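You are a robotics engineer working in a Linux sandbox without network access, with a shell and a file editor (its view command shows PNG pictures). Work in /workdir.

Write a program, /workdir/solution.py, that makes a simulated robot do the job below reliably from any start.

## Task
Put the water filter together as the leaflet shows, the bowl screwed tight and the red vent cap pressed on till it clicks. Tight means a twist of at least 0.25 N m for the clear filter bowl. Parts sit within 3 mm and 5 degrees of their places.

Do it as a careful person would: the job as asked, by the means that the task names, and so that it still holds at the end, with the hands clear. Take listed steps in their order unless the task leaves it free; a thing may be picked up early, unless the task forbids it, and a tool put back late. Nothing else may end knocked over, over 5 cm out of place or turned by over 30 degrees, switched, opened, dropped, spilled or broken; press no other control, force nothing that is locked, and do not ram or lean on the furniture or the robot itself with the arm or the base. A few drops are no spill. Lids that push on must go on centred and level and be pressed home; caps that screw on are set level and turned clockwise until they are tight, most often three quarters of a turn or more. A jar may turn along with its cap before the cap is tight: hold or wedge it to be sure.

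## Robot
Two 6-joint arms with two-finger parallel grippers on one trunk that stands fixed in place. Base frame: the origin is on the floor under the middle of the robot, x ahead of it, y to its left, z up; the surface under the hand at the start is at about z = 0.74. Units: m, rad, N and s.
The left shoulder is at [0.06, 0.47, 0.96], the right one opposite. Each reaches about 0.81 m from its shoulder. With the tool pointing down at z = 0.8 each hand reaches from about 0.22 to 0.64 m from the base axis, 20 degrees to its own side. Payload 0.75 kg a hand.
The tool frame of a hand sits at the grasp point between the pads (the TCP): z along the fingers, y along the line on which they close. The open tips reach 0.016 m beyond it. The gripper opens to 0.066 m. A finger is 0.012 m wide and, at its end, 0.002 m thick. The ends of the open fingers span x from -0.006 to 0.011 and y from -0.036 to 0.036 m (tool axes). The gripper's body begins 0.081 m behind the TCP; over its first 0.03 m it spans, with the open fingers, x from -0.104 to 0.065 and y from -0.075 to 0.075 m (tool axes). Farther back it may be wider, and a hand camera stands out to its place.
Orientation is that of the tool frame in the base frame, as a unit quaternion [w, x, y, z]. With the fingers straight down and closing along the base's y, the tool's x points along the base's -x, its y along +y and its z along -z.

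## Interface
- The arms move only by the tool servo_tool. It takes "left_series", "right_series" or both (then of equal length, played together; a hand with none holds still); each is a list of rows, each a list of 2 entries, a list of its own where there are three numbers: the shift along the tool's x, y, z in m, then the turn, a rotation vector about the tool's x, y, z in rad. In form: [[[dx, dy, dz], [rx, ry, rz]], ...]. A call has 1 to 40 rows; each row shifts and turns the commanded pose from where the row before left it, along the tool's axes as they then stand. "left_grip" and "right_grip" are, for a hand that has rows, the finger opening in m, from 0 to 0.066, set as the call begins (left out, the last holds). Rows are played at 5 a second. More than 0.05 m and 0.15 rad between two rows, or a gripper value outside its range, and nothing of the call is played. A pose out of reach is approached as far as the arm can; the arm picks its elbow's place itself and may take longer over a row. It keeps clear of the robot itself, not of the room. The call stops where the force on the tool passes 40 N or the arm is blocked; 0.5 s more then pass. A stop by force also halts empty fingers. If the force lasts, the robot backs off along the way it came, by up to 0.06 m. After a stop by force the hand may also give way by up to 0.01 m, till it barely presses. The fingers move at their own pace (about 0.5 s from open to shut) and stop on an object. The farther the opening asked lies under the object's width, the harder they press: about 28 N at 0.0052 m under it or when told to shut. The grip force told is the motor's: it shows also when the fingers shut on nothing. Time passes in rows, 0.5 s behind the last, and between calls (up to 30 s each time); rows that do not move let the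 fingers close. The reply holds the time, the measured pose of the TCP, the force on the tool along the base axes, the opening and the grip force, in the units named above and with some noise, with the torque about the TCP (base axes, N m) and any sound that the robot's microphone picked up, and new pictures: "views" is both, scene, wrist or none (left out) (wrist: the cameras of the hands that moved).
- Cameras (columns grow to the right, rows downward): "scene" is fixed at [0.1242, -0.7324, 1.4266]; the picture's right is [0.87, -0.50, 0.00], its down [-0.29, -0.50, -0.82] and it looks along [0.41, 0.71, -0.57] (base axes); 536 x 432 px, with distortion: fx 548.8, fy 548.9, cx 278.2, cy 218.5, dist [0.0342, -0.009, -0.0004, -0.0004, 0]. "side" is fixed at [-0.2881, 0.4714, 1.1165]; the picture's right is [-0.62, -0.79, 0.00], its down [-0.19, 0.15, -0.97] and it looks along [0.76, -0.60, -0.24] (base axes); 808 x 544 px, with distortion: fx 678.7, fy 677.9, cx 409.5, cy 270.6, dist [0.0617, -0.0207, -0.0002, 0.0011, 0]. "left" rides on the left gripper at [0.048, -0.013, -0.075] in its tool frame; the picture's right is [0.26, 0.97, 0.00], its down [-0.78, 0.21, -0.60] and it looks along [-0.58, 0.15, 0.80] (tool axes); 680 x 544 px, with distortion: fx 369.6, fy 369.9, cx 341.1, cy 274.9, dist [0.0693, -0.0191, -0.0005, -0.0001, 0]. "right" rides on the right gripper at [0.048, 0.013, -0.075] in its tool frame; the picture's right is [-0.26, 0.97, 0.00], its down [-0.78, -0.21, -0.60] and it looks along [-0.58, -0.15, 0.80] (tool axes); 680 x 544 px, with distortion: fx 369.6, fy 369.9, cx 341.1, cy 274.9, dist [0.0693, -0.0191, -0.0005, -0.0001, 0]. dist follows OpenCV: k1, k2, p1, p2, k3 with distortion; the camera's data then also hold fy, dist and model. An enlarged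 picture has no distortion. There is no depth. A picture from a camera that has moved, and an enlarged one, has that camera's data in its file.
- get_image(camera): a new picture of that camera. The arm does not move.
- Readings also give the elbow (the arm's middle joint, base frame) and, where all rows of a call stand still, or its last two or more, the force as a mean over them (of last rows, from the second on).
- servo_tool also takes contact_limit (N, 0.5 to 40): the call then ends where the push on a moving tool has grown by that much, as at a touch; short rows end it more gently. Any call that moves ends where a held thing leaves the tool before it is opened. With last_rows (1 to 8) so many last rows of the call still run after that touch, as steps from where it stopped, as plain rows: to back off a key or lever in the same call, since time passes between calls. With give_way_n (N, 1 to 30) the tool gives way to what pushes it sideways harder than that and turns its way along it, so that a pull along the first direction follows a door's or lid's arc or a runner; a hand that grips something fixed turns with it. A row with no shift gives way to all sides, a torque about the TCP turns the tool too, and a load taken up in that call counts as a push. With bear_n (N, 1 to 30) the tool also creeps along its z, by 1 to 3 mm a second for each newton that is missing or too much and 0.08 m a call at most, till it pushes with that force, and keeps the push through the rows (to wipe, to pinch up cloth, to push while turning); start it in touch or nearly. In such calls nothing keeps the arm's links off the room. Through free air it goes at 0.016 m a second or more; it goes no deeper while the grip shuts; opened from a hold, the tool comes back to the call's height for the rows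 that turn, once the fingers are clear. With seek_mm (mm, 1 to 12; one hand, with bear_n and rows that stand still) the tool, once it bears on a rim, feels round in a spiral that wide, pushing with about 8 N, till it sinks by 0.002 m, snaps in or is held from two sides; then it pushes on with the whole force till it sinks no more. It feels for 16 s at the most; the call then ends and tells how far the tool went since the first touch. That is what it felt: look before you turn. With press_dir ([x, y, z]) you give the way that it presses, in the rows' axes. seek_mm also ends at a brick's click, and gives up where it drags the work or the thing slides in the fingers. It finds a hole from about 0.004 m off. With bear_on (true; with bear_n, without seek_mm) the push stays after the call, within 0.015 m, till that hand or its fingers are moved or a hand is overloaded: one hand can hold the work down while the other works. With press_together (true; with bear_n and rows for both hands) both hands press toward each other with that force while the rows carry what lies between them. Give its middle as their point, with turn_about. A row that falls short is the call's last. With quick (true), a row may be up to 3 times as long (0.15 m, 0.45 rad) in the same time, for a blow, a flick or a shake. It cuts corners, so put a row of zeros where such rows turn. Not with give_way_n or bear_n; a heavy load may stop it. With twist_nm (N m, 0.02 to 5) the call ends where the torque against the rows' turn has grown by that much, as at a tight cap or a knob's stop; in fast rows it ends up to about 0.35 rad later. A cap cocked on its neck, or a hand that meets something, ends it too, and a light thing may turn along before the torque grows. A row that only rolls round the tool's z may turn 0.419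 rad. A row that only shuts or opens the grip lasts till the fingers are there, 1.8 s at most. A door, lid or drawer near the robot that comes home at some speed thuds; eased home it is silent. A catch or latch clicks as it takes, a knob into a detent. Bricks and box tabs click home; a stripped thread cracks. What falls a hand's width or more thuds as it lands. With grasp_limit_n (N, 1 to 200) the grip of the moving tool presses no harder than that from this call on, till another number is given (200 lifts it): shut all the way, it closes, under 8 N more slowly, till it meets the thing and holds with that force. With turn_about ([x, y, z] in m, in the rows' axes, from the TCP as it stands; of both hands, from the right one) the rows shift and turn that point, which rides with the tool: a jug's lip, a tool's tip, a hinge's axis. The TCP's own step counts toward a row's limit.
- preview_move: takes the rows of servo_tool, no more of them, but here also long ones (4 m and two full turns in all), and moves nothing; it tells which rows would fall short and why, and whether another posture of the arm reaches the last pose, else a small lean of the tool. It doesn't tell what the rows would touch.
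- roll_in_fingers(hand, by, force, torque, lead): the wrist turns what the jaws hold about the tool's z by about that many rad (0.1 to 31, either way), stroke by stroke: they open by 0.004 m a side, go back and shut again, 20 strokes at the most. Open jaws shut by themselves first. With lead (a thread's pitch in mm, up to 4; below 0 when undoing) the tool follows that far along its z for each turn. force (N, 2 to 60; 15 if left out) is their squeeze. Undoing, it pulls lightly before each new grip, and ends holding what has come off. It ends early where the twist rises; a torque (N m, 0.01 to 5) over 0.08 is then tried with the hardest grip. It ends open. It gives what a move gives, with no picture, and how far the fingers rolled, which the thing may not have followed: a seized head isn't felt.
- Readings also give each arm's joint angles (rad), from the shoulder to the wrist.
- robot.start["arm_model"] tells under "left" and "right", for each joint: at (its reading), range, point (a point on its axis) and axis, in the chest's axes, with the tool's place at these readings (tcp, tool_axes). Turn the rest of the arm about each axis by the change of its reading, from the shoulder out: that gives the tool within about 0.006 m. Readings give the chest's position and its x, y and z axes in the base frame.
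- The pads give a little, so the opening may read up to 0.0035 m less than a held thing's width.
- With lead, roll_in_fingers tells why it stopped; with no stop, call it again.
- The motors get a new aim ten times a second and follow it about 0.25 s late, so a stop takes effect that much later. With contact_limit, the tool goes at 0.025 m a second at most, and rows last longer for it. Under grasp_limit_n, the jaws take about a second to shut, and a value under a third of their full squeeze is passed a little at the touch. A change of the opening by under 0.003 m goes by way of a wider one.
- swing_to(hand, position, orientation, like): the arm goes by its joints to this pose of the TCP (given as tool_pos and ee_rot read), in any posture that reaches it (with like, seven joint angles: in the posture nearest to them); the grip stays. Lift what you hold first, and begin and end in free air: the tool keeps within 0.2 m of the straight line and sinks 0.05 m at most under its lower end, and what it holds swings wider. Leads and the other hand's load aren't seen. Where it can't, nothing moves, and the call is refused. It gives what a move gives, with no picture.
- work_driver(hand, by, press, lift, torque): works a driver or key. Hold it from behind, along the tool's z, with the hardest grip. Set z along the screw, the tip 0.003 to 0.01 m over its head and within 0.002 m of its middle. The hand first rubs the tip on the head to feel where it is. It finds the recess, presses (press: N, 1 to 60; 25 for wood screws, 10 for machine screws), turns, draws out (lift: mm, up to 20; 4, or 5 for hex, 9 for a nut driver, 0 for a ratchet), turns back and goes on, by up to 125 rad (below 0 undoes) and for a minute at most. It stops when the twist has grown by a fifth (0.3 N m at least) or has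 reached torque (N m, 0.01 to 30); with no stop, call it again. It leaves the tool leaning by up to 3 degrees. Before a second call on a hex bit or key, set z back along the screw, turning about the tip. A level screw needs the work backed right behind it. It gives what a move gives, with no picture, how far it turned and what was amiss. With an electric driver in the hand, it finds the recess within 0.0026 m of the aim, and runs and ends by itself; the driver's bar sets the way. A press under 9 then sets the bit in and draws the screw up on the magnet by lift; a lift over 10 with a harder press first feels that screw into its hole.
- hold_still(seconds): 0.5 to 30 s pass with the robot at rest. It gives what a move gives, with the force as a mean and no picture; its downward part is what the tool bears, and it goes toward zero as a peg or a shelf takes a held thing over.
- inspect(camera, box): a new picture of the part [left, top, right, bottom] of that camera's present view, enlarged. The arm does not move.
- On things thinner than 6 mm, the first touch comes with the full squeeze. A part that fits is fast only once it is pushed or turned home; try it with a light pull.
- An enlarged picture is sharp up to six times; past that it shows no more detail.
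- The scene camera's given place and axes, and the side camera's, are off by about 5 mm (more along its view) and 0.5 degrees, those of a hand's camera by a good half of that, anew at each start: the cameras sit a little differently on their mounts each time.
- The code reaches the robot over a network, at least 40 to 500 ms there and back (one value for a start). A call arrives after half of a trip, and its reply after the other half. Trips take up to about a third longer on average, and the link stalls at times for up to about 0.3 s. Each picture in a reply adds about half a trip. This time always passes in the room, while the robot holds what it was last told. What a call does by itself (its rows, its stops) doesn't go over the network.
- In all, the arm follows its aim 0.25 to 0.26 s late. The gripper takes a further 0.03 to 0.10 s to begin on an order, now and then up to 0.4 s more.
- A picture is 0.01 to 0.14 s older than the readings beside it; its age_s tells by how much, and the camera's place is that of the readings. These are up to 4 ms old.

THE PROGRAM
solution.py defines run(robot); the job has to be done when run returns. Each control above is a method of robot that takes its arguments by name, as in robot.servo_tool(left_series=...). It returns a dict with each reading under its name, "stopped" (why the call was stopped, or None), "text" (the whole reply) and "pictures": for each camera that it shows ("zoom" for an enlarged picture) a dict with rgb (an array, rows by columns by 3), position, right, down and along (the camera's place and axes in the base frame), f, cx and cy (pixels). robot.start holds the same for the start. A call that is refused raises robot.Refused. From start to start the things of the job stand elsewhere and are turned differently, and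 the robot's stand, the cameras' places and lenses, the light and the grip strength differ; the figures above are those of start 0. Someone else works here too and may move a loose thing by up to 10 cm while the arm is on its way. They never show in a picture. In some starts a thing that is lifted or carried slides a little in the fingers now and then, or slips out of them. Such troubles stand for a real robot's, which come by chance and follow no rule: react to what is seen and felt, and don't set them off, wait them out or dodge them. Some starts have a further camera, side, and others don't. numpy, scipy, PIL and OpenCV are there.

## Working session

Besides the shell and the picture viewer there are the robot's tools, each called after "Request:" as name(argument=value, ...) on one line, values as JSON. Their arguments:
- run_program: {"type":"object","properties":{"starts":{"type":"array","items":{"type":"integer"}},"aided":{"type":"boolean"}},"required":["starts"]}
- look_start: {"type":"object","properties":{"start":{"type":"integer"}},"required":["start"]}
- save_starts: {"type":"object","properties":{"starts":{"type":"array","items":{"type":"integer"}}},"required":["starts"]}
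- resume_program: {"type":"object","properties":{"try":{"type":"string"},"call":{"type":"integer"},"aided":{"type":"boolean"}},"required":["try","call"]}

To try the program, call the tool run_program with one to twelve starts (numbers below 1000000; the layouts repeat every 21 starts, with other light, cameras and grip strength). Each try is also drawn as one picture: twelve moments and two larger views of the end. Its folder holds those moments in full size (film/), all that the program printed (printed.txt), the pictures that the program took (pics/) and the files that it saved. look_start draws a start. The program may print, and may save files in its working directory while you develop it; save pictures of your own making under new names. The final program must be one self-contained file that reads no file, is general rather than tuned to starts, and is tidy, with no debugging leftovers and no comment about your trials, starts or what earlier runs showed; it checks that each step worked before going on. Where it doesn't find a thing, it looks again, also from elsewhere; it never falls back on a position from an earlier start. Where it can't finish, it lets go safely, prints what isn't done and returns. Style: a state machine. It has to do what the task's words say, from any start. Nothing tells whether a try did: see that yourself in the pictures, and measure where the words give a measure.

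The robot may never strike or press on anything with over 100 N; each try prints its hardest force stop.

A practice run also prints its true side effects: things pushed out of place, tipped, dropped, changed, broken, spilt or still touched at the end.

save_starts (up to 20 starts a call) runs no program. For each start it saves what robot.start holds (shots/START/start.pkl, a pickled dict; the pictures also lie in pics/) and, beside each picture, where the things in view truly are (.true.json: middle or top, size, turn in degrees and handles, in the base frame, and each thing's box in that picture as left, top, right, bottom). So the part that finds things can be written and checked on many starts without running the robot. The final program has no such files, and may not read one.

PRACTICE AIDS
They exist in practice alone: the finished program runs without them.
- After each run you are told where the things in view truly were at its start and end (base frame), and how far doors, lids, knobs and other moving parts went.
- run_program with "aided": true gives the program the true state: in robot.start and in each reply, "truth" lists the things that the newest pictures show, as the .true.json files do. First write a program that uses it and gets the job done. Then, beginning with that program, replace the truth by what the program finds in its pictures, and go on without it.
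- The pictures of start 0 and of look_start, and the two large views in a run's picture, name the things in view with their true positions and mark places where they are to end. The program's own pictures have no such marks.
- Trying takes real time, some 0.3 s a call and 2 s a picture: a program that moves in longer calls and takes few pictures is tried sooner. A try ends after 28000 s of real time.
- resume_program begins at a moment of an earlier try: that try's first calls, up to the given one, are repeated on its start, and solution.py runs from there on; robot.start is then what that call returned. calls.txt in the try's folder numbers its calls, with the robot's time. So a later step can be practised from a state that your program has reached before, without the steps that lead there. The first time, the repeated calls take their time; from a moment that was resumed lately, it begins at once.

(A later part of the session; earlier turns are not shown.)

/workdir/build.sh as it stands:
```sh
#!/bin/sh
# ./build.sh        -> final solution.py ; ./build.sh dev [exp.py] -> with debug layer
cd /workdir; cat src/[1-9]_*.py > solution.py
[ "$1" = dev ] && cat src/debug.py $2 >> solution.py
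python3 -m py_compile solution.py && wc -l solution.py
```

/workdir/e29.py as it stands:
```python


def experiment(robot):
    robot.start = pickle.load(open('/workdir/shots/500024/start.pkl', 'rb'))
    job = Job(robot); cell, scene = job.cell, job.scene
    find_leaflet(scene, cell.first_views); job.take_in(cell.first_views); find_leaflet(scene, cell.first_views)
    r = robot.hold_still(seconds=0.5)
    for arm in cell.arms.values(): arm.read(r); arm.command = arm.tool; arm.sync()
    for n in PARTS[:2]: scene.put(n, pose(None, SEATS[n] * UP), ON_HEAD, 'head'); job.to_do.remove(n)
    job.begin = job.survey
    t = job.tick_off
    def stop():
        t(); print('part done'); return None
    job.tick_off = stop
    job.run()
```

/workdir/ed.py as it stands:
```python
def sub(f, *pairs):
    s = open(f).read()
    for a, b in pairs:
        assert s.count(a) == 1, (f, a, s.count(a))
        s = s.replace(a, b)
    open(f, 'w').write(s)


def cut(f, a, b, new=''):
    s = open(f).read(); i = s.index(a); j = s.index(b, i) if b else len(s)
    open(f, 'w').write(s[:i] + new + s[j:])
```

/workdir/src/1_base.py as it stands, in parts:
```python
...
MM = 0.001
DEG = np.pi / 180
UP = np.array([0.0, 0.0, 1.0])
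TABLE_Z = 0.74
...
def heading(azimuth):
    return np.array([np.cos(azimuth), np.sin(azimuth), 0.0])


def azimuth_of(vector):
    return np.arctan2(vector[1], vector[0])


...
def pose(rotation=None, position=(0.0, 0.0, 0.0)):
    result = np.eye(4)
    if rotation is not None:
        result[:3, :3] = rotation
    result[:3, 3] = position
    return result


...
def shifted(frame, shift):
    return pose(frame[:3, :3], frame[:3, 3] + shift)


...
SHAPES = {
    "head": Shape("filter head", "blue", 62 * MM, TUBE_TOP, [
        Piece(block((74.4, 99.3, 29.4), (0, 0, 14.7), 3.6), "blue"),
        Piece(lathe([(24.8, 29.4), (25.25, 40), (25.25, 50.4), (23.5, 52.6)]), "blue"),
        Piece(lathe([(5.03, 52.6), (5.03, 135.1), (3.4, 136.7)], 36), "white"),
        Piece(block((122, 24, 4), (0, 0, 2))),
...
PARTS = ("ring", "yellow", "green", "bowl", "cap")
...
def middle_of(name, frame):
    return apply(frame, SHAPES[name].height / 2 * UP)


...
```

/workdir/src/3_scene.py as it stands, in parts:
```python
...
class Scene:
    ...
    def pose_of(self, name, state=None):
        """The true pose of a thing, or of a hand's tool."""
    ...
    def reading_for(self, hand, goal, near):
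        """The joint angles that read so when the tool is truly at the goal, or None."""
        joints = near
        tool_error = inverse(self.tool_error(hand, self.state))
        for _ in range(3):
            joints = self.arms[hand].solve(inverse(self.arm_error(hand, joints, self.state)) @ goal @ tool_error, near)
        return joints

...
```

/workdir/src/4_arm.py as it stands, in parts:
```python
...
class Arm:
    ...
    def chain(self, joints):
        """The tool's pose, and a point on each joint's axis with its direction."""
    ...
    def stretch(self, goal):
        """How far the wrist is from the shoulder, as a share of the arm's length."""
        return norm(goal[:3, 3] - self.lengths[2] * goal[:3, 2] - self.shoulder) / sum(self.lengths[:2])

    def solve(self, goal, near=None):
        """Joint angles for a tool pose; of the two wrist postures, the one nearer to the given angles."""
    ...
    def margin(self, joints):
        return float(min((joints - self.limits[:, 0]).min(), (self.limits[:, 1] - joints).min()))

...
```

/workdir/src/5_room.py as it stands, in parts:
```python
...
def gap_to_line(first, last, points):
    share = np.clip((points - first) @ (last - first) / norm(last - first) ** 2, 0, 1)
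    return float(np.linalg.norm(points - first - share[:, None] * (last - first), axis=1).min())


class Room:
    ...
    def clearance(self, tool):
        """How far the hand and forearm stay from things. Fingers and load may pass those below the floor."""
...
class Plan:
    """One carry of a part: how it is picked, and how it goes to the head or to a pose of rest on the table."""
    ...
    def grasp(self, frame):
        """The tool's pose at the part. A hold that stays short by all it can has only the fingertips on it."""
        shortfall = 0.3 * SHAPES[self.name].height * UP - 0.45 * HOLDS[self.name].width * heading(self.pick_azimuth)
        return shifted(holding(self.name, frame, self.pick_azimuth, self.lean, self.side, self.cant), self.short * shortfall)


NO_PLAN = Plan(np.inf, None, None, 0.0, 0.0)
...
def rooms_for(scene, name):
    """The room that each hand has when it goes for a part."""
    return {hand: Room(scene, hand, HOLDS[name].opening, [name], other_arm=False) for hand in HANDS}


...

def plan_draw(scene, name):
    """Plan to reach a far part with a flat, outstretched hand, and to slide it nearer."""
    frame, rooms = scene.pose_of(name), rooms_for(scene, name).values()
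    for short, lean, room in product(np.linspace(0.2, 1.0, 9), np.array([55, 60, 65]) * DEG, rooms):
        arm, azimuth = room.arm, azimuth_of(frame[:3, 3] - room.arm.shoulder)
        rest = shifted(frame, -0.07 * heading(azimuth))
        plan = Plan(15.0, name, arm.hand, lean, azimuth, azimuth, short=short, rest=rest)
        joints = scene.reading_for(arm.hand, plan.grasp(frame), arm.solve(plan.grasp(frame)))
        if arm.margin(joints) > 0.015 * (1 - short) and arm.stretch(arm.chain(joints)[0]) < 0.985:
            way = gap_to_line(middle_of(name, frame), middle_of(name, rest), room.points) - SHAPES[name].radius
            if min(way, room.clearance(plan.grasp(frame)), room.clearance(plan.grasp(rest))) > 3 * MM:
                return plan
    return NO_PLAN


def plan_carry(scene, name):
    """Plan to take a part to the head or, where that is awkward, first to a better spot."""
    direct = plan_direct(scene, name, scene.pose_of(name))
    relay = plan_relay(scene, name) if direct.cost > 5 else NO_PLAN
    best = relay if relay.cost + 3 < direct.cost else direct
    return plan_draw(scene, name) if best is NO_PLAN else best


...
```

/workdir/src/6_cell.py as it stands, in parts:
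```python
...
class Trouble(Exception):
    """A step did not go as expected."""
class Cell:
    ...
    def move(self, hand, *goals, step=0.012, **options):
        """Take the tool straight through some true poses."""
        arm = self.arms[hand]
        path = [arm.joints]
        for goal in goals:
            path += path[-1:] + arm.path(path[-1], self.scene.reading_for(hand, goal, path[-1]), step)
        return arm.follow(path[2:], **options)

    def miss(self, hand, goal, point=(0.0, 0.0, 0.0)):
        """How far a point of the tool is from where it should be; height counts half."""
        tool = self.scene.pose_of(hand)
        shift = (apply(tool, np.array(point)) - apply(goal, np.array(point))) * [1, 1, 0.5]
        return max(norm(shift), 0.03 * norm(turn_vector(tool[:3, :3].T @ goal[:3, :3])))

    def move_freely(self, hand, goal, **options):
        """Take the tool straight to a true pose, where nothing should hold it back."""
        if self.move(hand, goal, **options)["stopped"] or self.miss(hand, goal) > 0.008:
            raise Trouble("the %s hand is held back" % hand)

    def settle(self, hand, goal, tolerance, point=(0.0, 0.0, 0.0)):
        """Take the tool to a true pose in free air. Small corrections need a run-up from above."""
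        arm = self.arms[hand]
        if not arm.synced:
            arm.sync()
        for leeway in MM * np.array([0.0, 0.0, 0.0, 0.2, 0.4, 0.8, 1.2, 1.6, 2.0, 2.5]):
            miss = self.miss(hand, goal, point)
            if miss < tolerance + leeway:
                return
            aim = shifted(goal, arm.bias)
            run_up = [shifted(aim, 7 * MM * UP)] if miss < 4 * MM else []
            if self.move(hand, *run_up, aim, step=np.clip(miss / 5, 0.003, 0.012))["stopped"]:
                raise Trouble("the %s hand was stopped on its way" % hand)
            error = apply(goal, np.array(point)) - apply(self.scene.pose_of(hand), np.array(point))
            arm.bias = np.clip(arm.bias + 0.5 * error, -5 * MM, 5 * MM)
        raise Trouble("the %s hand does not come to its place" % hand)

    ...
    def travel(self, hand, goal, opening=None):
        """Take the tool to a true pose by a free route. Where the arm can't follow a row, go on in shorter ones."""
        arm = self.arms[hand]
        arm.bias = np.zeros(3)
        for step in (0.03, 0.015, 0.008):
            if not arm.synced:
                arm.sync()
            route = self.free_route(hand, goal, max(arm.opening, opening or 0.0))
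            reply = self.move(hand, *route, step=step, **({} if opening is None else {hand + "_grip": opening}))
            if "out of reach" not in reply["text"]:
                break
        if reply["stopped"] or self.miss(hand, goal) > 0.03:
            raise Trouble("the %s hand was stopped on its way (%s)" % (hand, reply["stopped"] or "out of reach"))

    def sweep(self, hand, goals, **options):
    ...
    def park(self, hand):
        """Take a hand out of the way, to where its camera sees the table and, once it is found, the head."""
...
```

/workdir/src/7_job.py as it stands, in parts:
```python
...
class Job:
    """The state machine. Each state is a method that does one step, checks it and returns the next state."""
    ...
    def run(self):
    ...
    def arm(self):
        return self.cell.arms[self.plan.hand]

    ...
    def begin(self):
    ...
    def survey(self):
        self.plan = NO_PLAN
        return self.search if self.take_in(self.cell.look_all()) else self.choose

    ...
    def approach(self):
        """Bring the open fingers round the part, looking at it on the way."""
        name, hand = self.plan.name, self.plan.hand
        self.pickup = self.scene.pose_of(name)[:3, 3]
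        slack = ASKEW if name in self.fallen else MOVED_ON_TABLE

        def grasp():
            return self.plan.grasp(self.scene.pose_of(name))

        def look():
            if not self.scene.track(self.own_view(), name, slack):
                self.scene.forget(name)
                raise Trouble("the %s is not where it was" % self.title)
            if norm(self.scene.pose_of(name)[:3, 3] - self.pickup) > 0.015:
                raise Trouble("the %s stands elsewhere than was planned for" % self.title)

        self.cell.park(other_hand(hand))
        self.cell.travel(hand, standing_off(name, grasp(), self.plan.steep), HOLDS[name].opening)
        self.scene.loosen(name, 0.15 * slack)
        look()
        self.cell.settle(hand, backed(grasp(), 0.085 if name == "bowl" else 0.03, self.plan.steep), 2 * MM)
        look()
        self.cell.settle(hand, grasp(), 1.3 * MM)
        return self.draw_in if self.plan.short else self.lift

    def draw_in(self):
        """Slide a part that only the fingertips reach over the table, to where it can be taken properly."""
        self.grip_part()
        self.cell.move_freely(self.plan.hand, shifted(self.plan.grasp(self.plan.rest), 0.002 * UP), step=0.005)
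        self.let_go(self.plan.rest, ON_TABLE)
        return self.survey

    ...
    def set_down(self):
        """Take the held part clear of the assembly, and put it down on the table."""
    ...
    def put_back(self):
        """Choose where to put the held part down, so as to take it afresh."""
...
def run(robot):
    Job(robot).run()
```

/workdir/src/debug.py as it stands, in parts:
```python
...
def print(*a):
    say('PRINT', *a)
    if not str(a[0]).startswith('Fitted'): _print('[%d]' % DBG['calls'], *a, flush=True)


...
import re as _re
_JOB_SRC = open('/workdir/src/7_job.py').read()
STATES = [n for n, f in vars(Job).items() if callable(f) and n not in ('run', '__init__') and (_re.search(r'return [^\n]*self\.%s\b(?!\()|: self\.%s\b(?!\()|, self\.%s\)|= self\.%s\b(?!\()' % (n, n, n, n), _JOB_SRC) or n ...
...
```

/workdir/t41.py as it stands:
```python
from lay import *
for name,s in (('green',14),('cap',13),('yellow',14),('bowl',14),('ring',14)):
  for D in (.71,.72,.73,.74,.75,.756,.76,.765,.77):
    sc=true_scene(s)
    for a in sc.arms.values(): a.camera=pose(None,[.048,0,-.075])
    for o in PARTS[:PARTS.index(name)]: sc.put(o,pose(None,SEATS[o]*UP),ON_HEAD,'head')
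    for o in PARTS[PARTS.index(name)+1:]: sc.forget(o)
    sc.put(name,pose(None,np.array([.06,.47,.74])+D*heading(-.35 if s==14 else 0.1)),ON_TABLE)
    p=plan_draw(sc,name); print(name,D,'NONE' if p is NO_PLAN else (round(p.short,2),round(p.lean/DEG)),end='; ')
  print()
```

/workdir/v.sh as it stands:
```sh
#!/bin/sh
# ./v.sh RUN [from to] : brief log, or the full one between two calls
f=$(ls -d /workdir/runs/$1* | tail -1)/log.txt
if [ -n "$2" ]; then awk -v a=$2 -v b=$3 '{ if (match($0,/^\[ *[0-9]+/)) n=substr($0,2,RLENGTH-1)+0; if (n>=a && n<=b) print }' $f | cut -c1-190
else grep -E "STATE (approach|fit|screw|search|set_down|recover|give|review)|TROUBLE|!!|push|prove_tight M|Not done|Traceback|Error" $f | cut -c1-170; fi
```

```bash
cd /workdir && cat > tmp/p.py <<'E'
from ed import *
sub('src/5_room.py',
('''np.array([55, 60, 65]) * DEG, rooms):''','''np.array([50, 53, 56]) * DEG, rooms):'''),
('''plan = Plan(15.0, name, arm.hand, lean, azimuth, azimuth, short=short, rest=rest)''','''plan = Plan(15.0, name, arm.hand, lean, azimuth, azimuth, steep=True, short=short, rest=rest)'''),
('''        if arm.margin(joints) > 0.015 * (1 - short) and arm.stretch(arm.chain(joints)[0]) < 0.985:
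''','''        if arm.margin(joints) > 0.03 * (0.8 - short) and joints[4] > 0.12 and arm.stretch(arm.chain(joints)[0]) < 0.985:
'''))
sub('src/7_job.py',
('''        self.cell.settle(hand, grasp(), 1.3 * MM)
''','''        self.cell.settle(hand, grasp(), 3 * MM if self.plan.short else 1.3 * MM)
'''))
E
PYTHONPATH=. python3 tmp/p.py; sed -i 's/round(p.short,2)/float(round(p.short,2))/' t41.py;  OMP_NUM_THREADS=1 python3 t41.py; ./build.sh dev e29.py
```

```text
green 0.71 (0.2, 50); green 0.72 (0.2, 50); green 0.73 (0.2, 50); green 0.74 (0.2, 56); green 0.75 (0.6, 56); green 0.756 (0.8, 56); green 0.76 (0.9, 56); green 0.765 NONE; green 0.77 NONE; 
cap 0.71 (0.2, 50); cap 0.72 (0.2, 50); cap 0.73 (0.2, 50); cap 0.74 (0.3, 53); cap 0.75 (0.8, 56); cap 0.756 NONE; cap 0.76 NONE; cap 0.765 NONE; cap 0.77 NONE; 
yellow 0.71 (0.2, 50); yellow 0.72 (0.2, 50); yellow 0.73 (0.2, 50); yellow 0.74 (0.2, 53); yellow 0.75 (0.4, 56); yellow 0.756 (0.6, 56); yellow 0.76 (0.7, 56); yellow 0.765 (0.9, 56); yellow 0.77 NONE; 
bowl 0.71 (0.2, 50); bowl 0.72 (0.2, 50); bowl 0.73 (0.2, 50); bowl 0.74 (0.2, 50); bowl 0.75 (0.2, 53); bowl 0.756 (0.2, 56); bowl 0.76 (0.3, 56); bowl 0.765 (0.5, 53); bowl 0.77 (0.6, 56); 
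ring 0.71 (0.2, 50); ring 0.72 (0.2, 50); ring 0.73 (0.2, 50); ring 0.74 (0.5, 53); ring 0.75 NONE; ring 0.756 NONE; ring 0.76 NONE; ring 0.765 NONE; ring 0.77 NONE; 
2563 solution.py
```

Request:
resume_program(try="062_start500024", call=81, aided=true)

```text
start 500024: the program ran to its end; ended at 288 s after 45 calls; force stops 0; side effects: none; picture: runs/065_start500024/film.png
truly, at the start (base frame, m): black seal ring middle [0.358, -0.038, 0.744], turned 62.0 degrees; yellow softener cartridge middle [0.469, 0.087, 0.764], turned 117.0 degrees; green carbon cartridge middle [0.681, 0.184, 0.756], turned 126.0 degrees; clear filter bowl middle [0.401, -0.265, 0.799], turned 39.0 degrees; red vent cap middle [0.47, 0.287, 0.748], turned -17.0 degrees
truly, at the end (base frame, m): black seal ring middle [0.52, -0.049, 0.774], turned 46.0 degrees; yellow softener cartridge middle [0.521, -0.05, 0.817], turned 106.0 degrees; green carbon cartridge middle [0.521, -0.05, 0.857], turned 85.0 degrees; clear filter bowl middle [0.401, -0.265, 0.799], turned 39.0 degrees; red vent cap middle [0.47, 0.287, 0.748], turned -17.0 degrees; leaflet middle [0.671, -0.114, 0.873], turned -97.0 degrees
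[45] part done
```

```bash
cd /workdir; ./v.sh 06 5 50 | grep -v "obs \|missing" | cut -c1-210
```

```text
[  7 201.5]   >> green est [753.8 172.1 756. ] tilt 0.0 foot-head [234.8 223.1   0. ] | true(7) [755. 172. 756.] tilt 0 yaw 126.0
[  7 201.5]   >> bowl est [ 400.9 -266.5  799.3] tilt 0.0 foot-head [-118.1 -215.4    0. ] | true(7) [ 401. -265.  799.] tilt 0 yaw 39.0
[  7 201.5]   >> cap est [468.5 286.  748.5] tilt 0.0 foot-head [-50.5 337.1   0. ] | true(7) [470. 287. 748.] tilt 0 yaw -17.0
[  7 201.5] STATE choose None None 
[  7 201.5] cpu 9.3
[  7 201.5] STATE approach green left cost 15.0 cant 0 lean 53 side 1 az -23 -23 spot (array([0.689, 0.2  , 0.74 ]), 0)
[  8 218.9]    mv left to [739. 179. 816.] err [0.1 0.5 0.9] deg [ 0.3  0.1 -0. ] b [0. 0. 0.] F [-11   5  -1] M [-0.2  -0.23  0.02] op 56.0/0
[  8 218.9]    travel left q [-0.41  1.11  0.82  0.02  0.26 -0.03] op 56.0 cpu 0.1
[ 10 222.4]    mv left to [737. 179. 801.] err [-0.6 -0.7 -2.2] deg [-0.1  0.2 -0.1] b [0. 0. 0.] F [15 -8 -3] M [ 0.19  0.19 -0.04] op 56.0/0
[ 12 226.6]    mv left to [738. 179. 773.] err [0.8 0.8 0.2] deg [0.  0.2 0.2] b [0.3 0.3 1.1] F [-4  2 -2] M [-0.19 -0.19  0.02] op 56.0/0
[ 12 226.6]   >> green est [753.1 172.5 756. ] tilt 0.0 foot-head [234.  223.5   0. ] | true(12) [755. 172. 756.] tilt 0 yaw 126.0
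[ 12 226.6] STATE draw_in green left 
[ 14 232.5]    mv left to [674. 206. 773.] err [-0.1 -0.8 -0.2] deg [ 0.2 -0.2 -0.2] b [-0.2 -0.3  0.4] F [ 0 -1  0] M [-0.05  0.02  0.05] op 41.3/33
[ 17 237.6]    mv left to [630. 224. 810.] err [-0.3 -0.5 -1.7] deg [ 0.1  0.2 -0.3] b [-0.2 -0.3  0.4] F [ 1 -1 -2] M [-0.09 -0.06  0.09] op 56.3/0
[ 17 237.6] STATE survey green left 
[ 21 239.9]   >> green est [689.8 198.9 756. ] tilt 0.0 foot-head [170.9 249.4   0. ] | true(21) [691. 199. 756.] tilt 0 yaw 126.0
[ 21 239.9]   >> bowl est [ 400.7 -265.8  799.3] tilt 0.0 foot-head [-118.2 -215.3    0. ] | true(21) [ 401. -265.  799.] tilt 0 yaw 39.0
[ 21 239.9]   >> cap est [468.5 286.3 748.5] tilt 0.0 foot-head [-50.4 336.8   0. ] | true(21) [470. 287. 748.] tilt 0 yaw -17.0
[ 21 239.9] STATE choose None None 
[ 21 239.9] cpu 0.8
[ 21 239.9] STATE approach green left cost 1.1 cant 0 lean 45 side 1 az -8 -48 spot False
[ 22 245.0]    mv left to [647. 205. 806.] err [-0.5 -1.9 -0.4] deg [-0.1  0.1 -0.2] b [0. 0. 0.] F [-2  1 -1] M [-0.14 -0.12 -0.26] op 56.3/0
[ 22 245.0]    travel left q [-0.51  0.82  1.35  0.86  0.3  -1.11] op 56.3 cpu 0.0
[ 24 249.0]    mv left to [668. 202. 785.] err [ 0.5 -0.2  0.7] deg [-0.1  0.1  0.1] b [0. 0. 0.] F [ 0  0 -1] M [-0.12 -0.03  0.01] op 56.3/0
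[ 26 252.8]    mv left to [689. 199. 764.] err [1.  0.5 1. ] deg [-0.1  0.1  0.2] b [-0.2  0.1 -0.4] F [ 4 -2 -2] M [-0.03  0.05  0.07] op 56.3/0
[ 26 252.8]   >> green est [690.1 199.2 756. ] tilt 0.0 foot-head [171.  249.8   0. ] | true(26) [691. 199. 756.] tilt 0 yaw 126.0
[ 26 252.8] STATE lift green left 
[ 28 256.6]    mv left to [691. 201. 795.] err [-0.5 -1.  -2.2] deg [ 0.  0. -0.] b [-0.6 -0.2 -0.7] F [ 6 -4 -4] M [ 0.01 -0.02 -0.01] op 41.6/34
[ 29 257.5]   >> green est [689.9 200.7 783.8] tilt 0.4 foot-head [171.  251.3  27.9] | true(29) [692. 200. 784.] tilt 0 yaw 126.0
[ 29 257.5] STATE carry green left 
[ 30 262.3]    mv left to [473.   2. 915.] err [-1.6 -0.4 -2. ] deg [ 0.2  0.1 -0.1] b [0. 0. 0.] F [ 1 -3 -3] M [ 0.05 -0.07 -0.07] op 41.6/32
[ 30 262.3]    travel left q [-0.86  0.55  1.45  0.02  0.33 -0.04] op 41.6 cpu 0.4
[ 31 263.2]   >> green est [470.5   1.4 904.2] tilt 0.3 foot-head [-48.6  52.2 148.2] | true(31) [472.   2. 905.] tilt 0 yaw 85.0
[ 32 266.3]    mv left to [519. -51. 913.] err [ 0.5  1.5 -0.9] deg [ 0.3  0.  -0.1] b [0. 0. 0.] F [ 5 -5 -1] M [0.14 0.18 0.03] op 41.6/33
[ 34 267.2]   >> green est [520.  -49.3 904.5] tilt 0.1 foot-head [  1.    1.3 148.5] | true(34) [521. -49. 905.] tilt 0 yaw 85.0
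[ 34 267.2] STATE fit_cartridge green left 
[ 35 270.7]    mv left to [519. -51. 908.] err [-0.7  0.6 -2. ] deg [ 0.3  0.1 -0. ] b [-0.2 -0.8  0.4] F [ 5 -6 -1] M [0.07 0.11 0.01] op 41.6/33
[ 36 273.6]    mv left to [520. -51. 909.] err [-0.   0.2 -0.7] deg [ 0.   0.  -0.1] b [ 0.3 -0.8  1.2] F [ 4 -6 -1] M [ 0.07  0.19 -0.01] op 41.6/33
[ 37 277.0]    mv left to [519. -51. 893.] err [-0.6  1.  -3.6] deg [0.4 0.  0. ] b [ 0.2 -0.5  0.9] F [-4  6 -3] M [-0.3  -0.16  0.01] op 41.6/33
[ 39 277.9]   >> green est [518.5 -49.9 881.4] tilt 0.6 foot-head [ -0.5   0.7 125.4] | true(39) [519. -50. 882.] tilt 0 yaw 85.0
[ 40 281.2]    mv left to [520. -51. 864.] err [0.6 0.2 0.7] deg [-0.  -0.1 -0.1] b [ 0.2 -0.5  0.9] F [ 10 -10   1] M [0.4  0.41 0.03] op 41.6/33
[ 43 286.4]    mv left to [492. -18. 907.] err [-0.3  0.  -1.3] deg [ 0.2  0.1 -0. ] b [ 0.2 -0.5  0.9] F [ 5 -8 -1] M [0.19 0.1  0.01] op 55.6/0
[ 43 286.4] STATE check green left 
[ 45 287.2]   >> green est [519.  -50.4 856.6] tilt 0.0 foot-head [ -0.   -0.  100.6] | true(45) [521. -50. 857.] tilt 0 yaw 85.0
[ 45 287.2] STATE tick_off green left 
[ 45 287.2] PRINT Fitted: green carbon cartridge.
[ 45 287.2] PRINT part done
```

```bash
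cd /workdir && cat > tmp/p.py <<'E'
from ed import *
cut('src/5_room.py','def plan_draw(scene, name):','def plan_carry(scene, name):','''def plan_draw(scene, name):
    """Plan to reach a part that stands too far out with a flat, outstretched hand, and to slide it nearer."""
    frame = scene.pose_of(name)
    room = rooms_for(scene, name)["left" if frame[1, 3] > 0 else "right"]
    arm, azimuth = room.arm, azimuth_of(frame[:3, 3] - room.arm.shoulder)
    rest = shifted(frame, -0.07 * heading(azimuth))
    way = gap_to_line(middle_of(name, frame), middle_of(name, rest), room.points) - SHAPES[name].radius
    for short, lean in product(np.linspace(0.2, 1.0, 9), np.array([50, 53, 56]) * DEG):
        plan = Plan(15.0, name, arm.hand, lean, azimuth, azimuth, steep=True, short=short, rest=rest)
        tool = plan.grasp(frame)
        joints = scene.reading_for(arm.hand, tool, arm.solve(tool))
        reaches = arm.margin(joints) > 0.03 * (0.8 - short) and 0.93 < arm.stretch(arm.chain(joints)[0]) < 0.985
        if reaches and joints[4] > 0.12 and min(way, room.clearance(tool), room.clearance(plan.grasp(rest))) > 3 * MM:
            return plan
    return NO_PLAN


''')
E
PYTHONPATH=. python3 tmp/p.py; grep -n "def plan_draw" -A24 src/5_room.py | tail -10; OMP_NUM_THREADS=1 python3 t41.py; cat m.py; ls runs/062_start500029/pics | grep png | sed -n 38,62p | tr '\n' ' '; sed -n 70,92p runs/062_start500029/calls.txt | tr '\n' ';'
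```

```text
380-
381-
382-def plan_carry(scene, name):
383-    """Plan to take a part to the head or, where that is awkward, first to a better spot."""
384-    direct = plan_direct(scene, name, scene.pose_of(name))
385-    relay = plan_relay(scene, name) if direct.cost > 5 else NO_PLAN
386-    best = relay if relay.cost + 3 < direct.cost else direct
387-    return plan_draw(scene, name) if best is NO_PLAN else best
388-
389-
green 0.71 NONE; green 0.72 (0.2, 50); green 0.73 (0.2, 50); green 0.74 (0.2, 56); green 0.75 (0.6, 56); green 0.756 (0.8, 56); green 0.76 (0.9, 56); green 0.765 NONE; green 0.77 NONE; 
cap 0.71 NONE; cap 0.72 (0.2, 50); cap 0.73 (0.2, 50); cap 0.74 (0.3, 53); cap 0.75 (0.8, 56); cap 0.756 NONE; cap 0.76 NONE; cap 0.765 NONE; cap 0.77 NONE; 
yellow 0.71 NONE; yellow 0.72 (0.2, 50); yellow 0.73 (0.2, 50); yellow 0.74 (0.2, 53); yellow 0.75 (0.4, 56); yellow 0.756 (0.6, 56); yellow 0.76 (0.7, 56); yellow 0.765 (0.9, 56); yellow 0.77 NONE; 
bowl 0.71 NONE; bowl 0.72 NONE; bowl 0.73 (0.2, 50); bowl 0.74 (0.2, 50); bowl 0.75 (0.2, 53); bowl 0.756 (0.2, 56); bowl 0.76 (0.3, 56); bowl 0.765 (0.5, 53); bowl 0.77 (0.6, 56); 
ring 0.71 NONE; ring 0.72 (0.2, 50); ring 0.73 (0.2, 50); ring 0.74 (0.5, 53); ring 0.75 NONE; ring 0.756 NONE; ring 0.76 NONE; ring 0.765 NONE; ring 0.77 NONE; 
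import sys,glob,cv2,numpy as np
from dev import mont
run=sorted(glob.glob('runs/'+sys.argv[1]+'*'))[-1]; fs=[]
for pat in sys.argv[2:]:
    g=sorted(glob.glob(f'{run}/{pat}'))or sorted(glob.glob(f'{run}/d{pat}*.jpg'))
    fs+=g[:1] if '*' not in pat else g
ims=[]
for f in fs:
    im=cv2.imread(f)
    if f.endswith('png') and ('left' in f or 'right' in f): im=im[::-1,::-1].copy()
    k=(680 if len(fs)<=4 else 560 if len(fs)<=9 else 420)/im.shape[1]; im=cv2.resize(im,None,fx=k,fy=k,interpolation=cv2.INTER_AREA)
    cv2.putText(im,f.split('/')[-1],(4,im.shape[0]-6),0,.45,(0,255,255),1); ims.append(im)
cv2.imwrite('tmp/a.png',mont(ims,min(len(ims),2 if len(fs)<=4 else 3 if len(fs)<=9 else 4)))
092_right.png 093_left.png 094_side.png 097_left.png 099_left.png 112_zoom.png 113_zoom.png 114_zoom.png 115_zoom.png 116_scene.png 117_right.png 118_left.png 119_side.png 120_zoom.png 121_zoom.png 122_zoom.png 123_zoom.png 126_left.png 128_left.png 135_left.png 137_left.png 139_left.png 140_zoom.png 146_left.png 147_zoom.png 70 157.4 s servo_tool;71 159.8 s servo_tool;72 160.6 s servo_tool;73 160.9 s inspect;74 161.4 s get_image;75 162.2 s servo_tool;76 163.1 s servo_tool;77 163.2 s get_image;78 170.5 s servo_tool;79 171.2 s servo_tool;80 174.3 s servo_tool;81 175.1 s servo_tool;82 178.1 s servo_tool;83 180.5 s servo_tool;84 183.1 s servo_tool;85 184.3 s servo_tool;86 186.5 s servo_tool;87 188.1 s servo_tool;88 189.9 s servo_tool;89 190.7 s swing_to;90 194.5 s servo_tool;91 195.7 s servo_tool;92 195.7 s inspect;
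```

```bash
cd /workdir && sed -i 's/0.93 < arm.stretch(arm.chain(joints)\[0\]) < 0.985/0.9 < arm.stretch(arm.chain(joints)[0]) < 0.985/' src/5_room.py && python3 m.py 062_start500029 pics/097_left.png pics/099_left.png pics/112_zoom.png pics/113_zoom.png pics/114_zoom.png pics/115_zoom.png pics/126_left.png pics/128_left.png pics/135_left.png; ls runs/062_start500029/film; cat runs/062_start500029/printed.txt
```

```text
00_0s.png
01_52s.png
02_80s.png
03_108s.png
04_136s.png
05_170s.png
06_200s.png
07_263s.png
08_315s.png
09_402s.png
10_508s.png
11_603s.png
Fitted: black seal ring.
Fitted: yellow softener cartridge.
Setback: the left hand is held back.
Fitted: green carbon cartridge.
Fitted: clear filter bowl.
Fitted: red vent cap.
The filter is put together.
```

View /workdir/tmp/a.png

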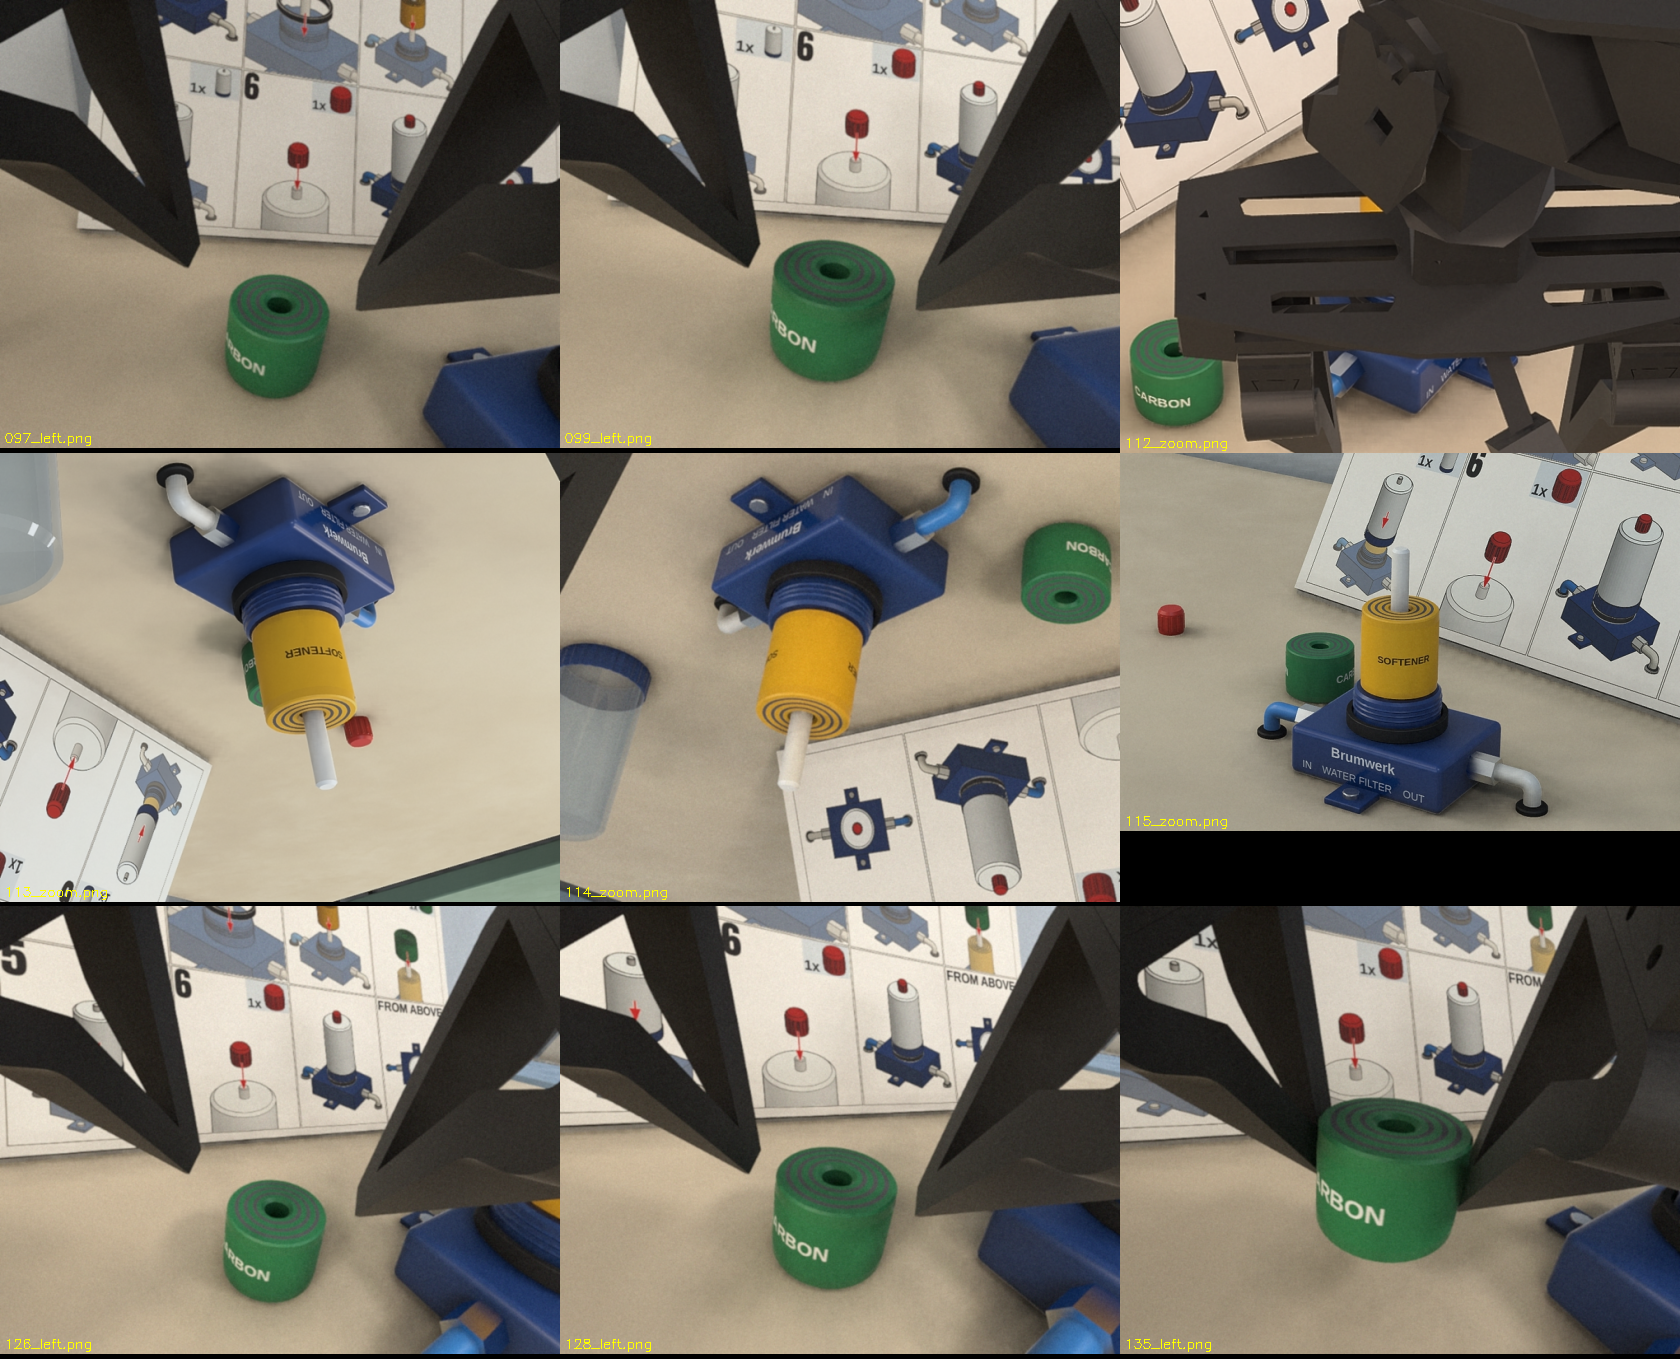

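```bash
cd /workdir && cat > tmp/p.py <<'E'
from ed import *
sub('src/6_cell.py',
('''        if self.move(hand, goal, **options)["stopped"] or self.miss(hand, goal) > 0.008:
            raise Trouble("the %s hand is held back" % hand)
''','''        stopped = self.move(hand, goal, **options)["stopped"]
        if stopped or self.miss(hand, goal) > 0.008:
            raise Trouble("the %s hand was %s" % (hand, stopped or "held back"))
'''),
('''            if self.move(hand, *run_up, aim, step=np.clip(miss / 5, 0.003, 0.012))["stopped"]:
                raise Trouble("the %s hand was stopped on its way" % hand)
''','''            stopped = self.move(hand, *run_up, aim, step=np.clip(miss / 5, 0.003, 0.012))["stopped"]
            if stopped:
                raise Trouble("the %s hand was %s" % (hand, stopped))
'''),
('''            raise Trouble("the %s hand was stopped on its way (%s)" % (hand, reply["stopped"] or "out of reach"))
''','''            raise Trouble("the %s hand was %s" % (hand, reply["stopped"] or "kept from its goal"))
'''))
E
PYTHONPATH=. python3 tmp/p.py
cat > e30.py <<'E'


class Stop(Exception): pass


def experiment(robot):
    """Practice: slide the cap out to the end of the reach, and let the program fetch it."""
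    job = Job(robot); scene = job.scene
    job.begin(); name = 'cap'; arm = job.cell.arms['left']
    job.to_do = [name] + [o for o in PARTS if o != name]
    for D, lean, short in ((0.712, 44, 0.5), (0.746, 54, 0.8)):
        frame = scene.pose_of(name); az = azimuth_of(frame[:3, 3] - arm.shoulder) + 0 * DEG
        rest = pose(None, arm.shoulder * [1, 1, 0] + D * heading(az + 5 * DEG) + TABLE_Z * UP)
        job.plan = Plan(15.0, name, 'left', lean * DEG, az, az, steep=True, short=short, rest=rest)
        job.approach(); job.draw_in(); job.cell.park('left'); job.survey()
    def carry(): raise Stop()
    job.carry = carry; job.begin = job.survey
    try: job.run()
    except Stop: print('lifted')
    job.put_back(); job.set_down()
E
./build.sh dev e30.py
```

```text
2572 solution.py
```

Request:
run_program(starts=[6019], aided=true)

```text
start 6019: the program crashed; ended at 34 s after 8 calls; force stops 1, the hardest at 40 N; side effects: none; picture: runs/066_start6019/film.png
truly, at the start (base frame, m): black seal ring middle [0.422, 0.238, 0.744], turned 117.0 degrees; yellow softener cartridge middle [0.451, 0.022, 0.764], turned 160.0 degrees; green carbon cartridge middle [0.551, 0.324, 0.756], turned -21.0 degrees; clear filter bowl middle [0.582, -0.17, 0.799], turned -67.0 degrees; red vent cap middle [0.614, 0.096, 0.748], turned -173.0 degrees
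truly, at the end (base frame, m): black seal ring middle [0.422, 0.238, 0.744], turned 117.0 degrees; yellow softener cartridge middle [0.451, 0.022, 0.764], turned 160.0 degrees; green carbon cartridge middle [0.551, 0.324, 0.756], turned -21.0 degrees; clear filter bowl middle [0.582, -0.17, 0.799], turned -67.0 degrees; red vent cap middle [0.614, 0.096, 0.748], turned -173.0 degrees; leaflet middle [0.758, 0.107, 0.873], turned -88.0 degrees
Traceback (most recent call last):
  File "solution.py", line 2551, in run
    try: (globals().get('experiment') or _run)(Spy(robot))
         ~~~~~~~~~~~~~~~~~~~~~~~~~~~~~~~~~~~~~^^^^^^^^^^^^
  File "solution.py", line 2567, in experiment
    job.approach(); job.draw_in(); job.cell.park('left'); job.survey()
    ~~~~~~~~~~~~^^
  File "solution.py", line 2503, in g
    try: r = f(self, *a, **k)
             ~^^^^^^^^^^^^^^^
  File "solution.py", line 2010, in approach
    self.cell.travel(hand, standing_off(name, grasp(), self.plan.steep), HOLDS[name].opening)
    ~~~~~~~~~~~~~~~~^^^^^^^^^^^^^^^^^^^^^^^^^^^^^^^^^^^^^^^^^^^^^^^^^^^^^^^^^^^^^^^^^^^^^^^^^
  File "solution.py", line 2465, in travel
    t = time.process_time(); r = _travel(self, hand, goal, *a, **kw); T = self.scene.pose_of(hand); arm = self.arms[hand]
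                                 ~~~~~~~^^^^^^^^^^^^^^^^^^^^^^^^^^^^
  File "solution.py", line 1722, in travel
    raise Trouble("the %s hand was %s" % (hand, reply["stopped"] or "kept from its goal"))
<run_path>.Trouble: the left hand was stopped in row 17 (left hand): the force on the tool passed its limit at 40 N (the readings are from after the stop); the commanded pose is now the measured one
```

```bash
cd /workdir; ./v.sh 06 5 100 | grep -v "obs \|missing\|>> [rygb]" | cut -c1-190
```

```text
[  6   9.9]   >> cap est [611.6  93.4 748.5] tilt 0.0 foot-head [ 93.6 -53.9  -0. ] | true(6) [614.  96. 748.] tilt 0 yaw -173.0
[  6   9.9] STATE approach cap left cost 15.0 cant 0 lean 44 side 1 az -34 -34 spot (array([0.681, 0.121, 0.74 ]), 0)
[  7  27.7]    mv right to [ 330. -330. 1000.] err [0.4 0.1 0.1] deg [ 0.1 -0.3  0.1] b [0. 0. 0.] F [ 0  1 -3] M [ 0.16 -0.14 -0.08] op 66.0/0
[  7  27.7]    travel right q [ 0.31 -0.3   2.13  0.31  1.1  -0.96] op 66.0 cpu 0.0
[  8  33.7]    !! servo_tool ['stopped in row 17 (left hand): the force on the tool passed its limit at 40 N (the readings are from after the']
[  8  33.7]    mv left to [605.  98. 809.] err [-21.    5.5  20.3] deg [ 0.6  1.  -0.4] b [0. 0. 0.] F [ 14 -13  -6] M [0.32 0.31 0.13] op 29.1/0
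[  8  33.7] TROUBLE in approach the left hand was stopped in row 17 (left hand): the force on the tool passed its limit at 40 N (the readings are from after the stop); the commanded pose is 
```

```bash
cd /workdir && cat > e30.py <<'E'


class Stop(Exception): pass


def experiment(robot):
    """Practice: slide the cap out to the end of the reach, and let the program fetch it."""
    job = Job(robot); scene = job.scene
    job.begin(); name = 'cap'; arm = job.cell.arms['left']
    job.to_do = [name] + [o for o in PARTS if o != name]
    for D, lean, short in ((0.708, 44, 0.0), (0.746, 54, 0.8)):
        frame = scene.pose_of(name); az = -9 * DEG
        rest = pose(None, arm.shoulder * [1, 1, 0] + D * heading(az) + TABLE_Z * UP)
        job.plan = Plan(15.0, name, 'left', lean * DEG, az, az, steep=True, short=short, rest=rest)
        room = rooms_for(scene, name)['left']
        assert min(room.clearance(job.plan.grasp(f)) for f in (frame, rest)) > 0.003
        state = job.approach
        while state != job.survey: state = state()
        job.cell.park('left'); job.survey()
    def carry(): raise Stop()
    job.carry = carry; job.begin = job.survey
    try: job.run()
    except Stop: print('lifted')
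    job.put_back(); job.set_down()
E
./build.sh dev e30.py
```

```text
2576 solution.py
```

Request:
run_program(starts=[6015], aided=true)

```text
start 6015: the program ran to its end; ended at 213 s after 84 calls; force stops 0; side effects: none; picture: runs/067_start6015/film.png
truly, at the start (base frame, m): black seal ring middle [0.466, 0.269, 0.744], turned 147.0 degrees; yellow softener cartridge middle [0.463, -0.109, 0.764], turned -14.0 degrees; green carbon cartridge middle [0.489, 0.136, 0.756], turned -143.0 degrees; clear filter bowl middle [0.557, -0.158, 0.799], turned 166.0 degrees; red vent cap middle [0.639, 0.316, 0.748], turned 33.0 degrees
truly, at the end (base frame, m): black seal ring middle [0.466, 0.269, 0.744], turned 147.0 degrees; yellow softener cartridge middle [0.463, -0.109, 0.764], turned -14.0 degrees; green carbon cartridge middle [0.489, 0.136, 0.756], turned -143.0 degrees; clear filter bowl middle [0.557, -0.158, 0.799], turned 166.0 degrees; red vent cap middle [0.734, 0.357, 0.748], turned 33.0 degrees; leaflet middle [0.817, 0.03, 0.873], turned -91.0 degrees
[78] lifted
```

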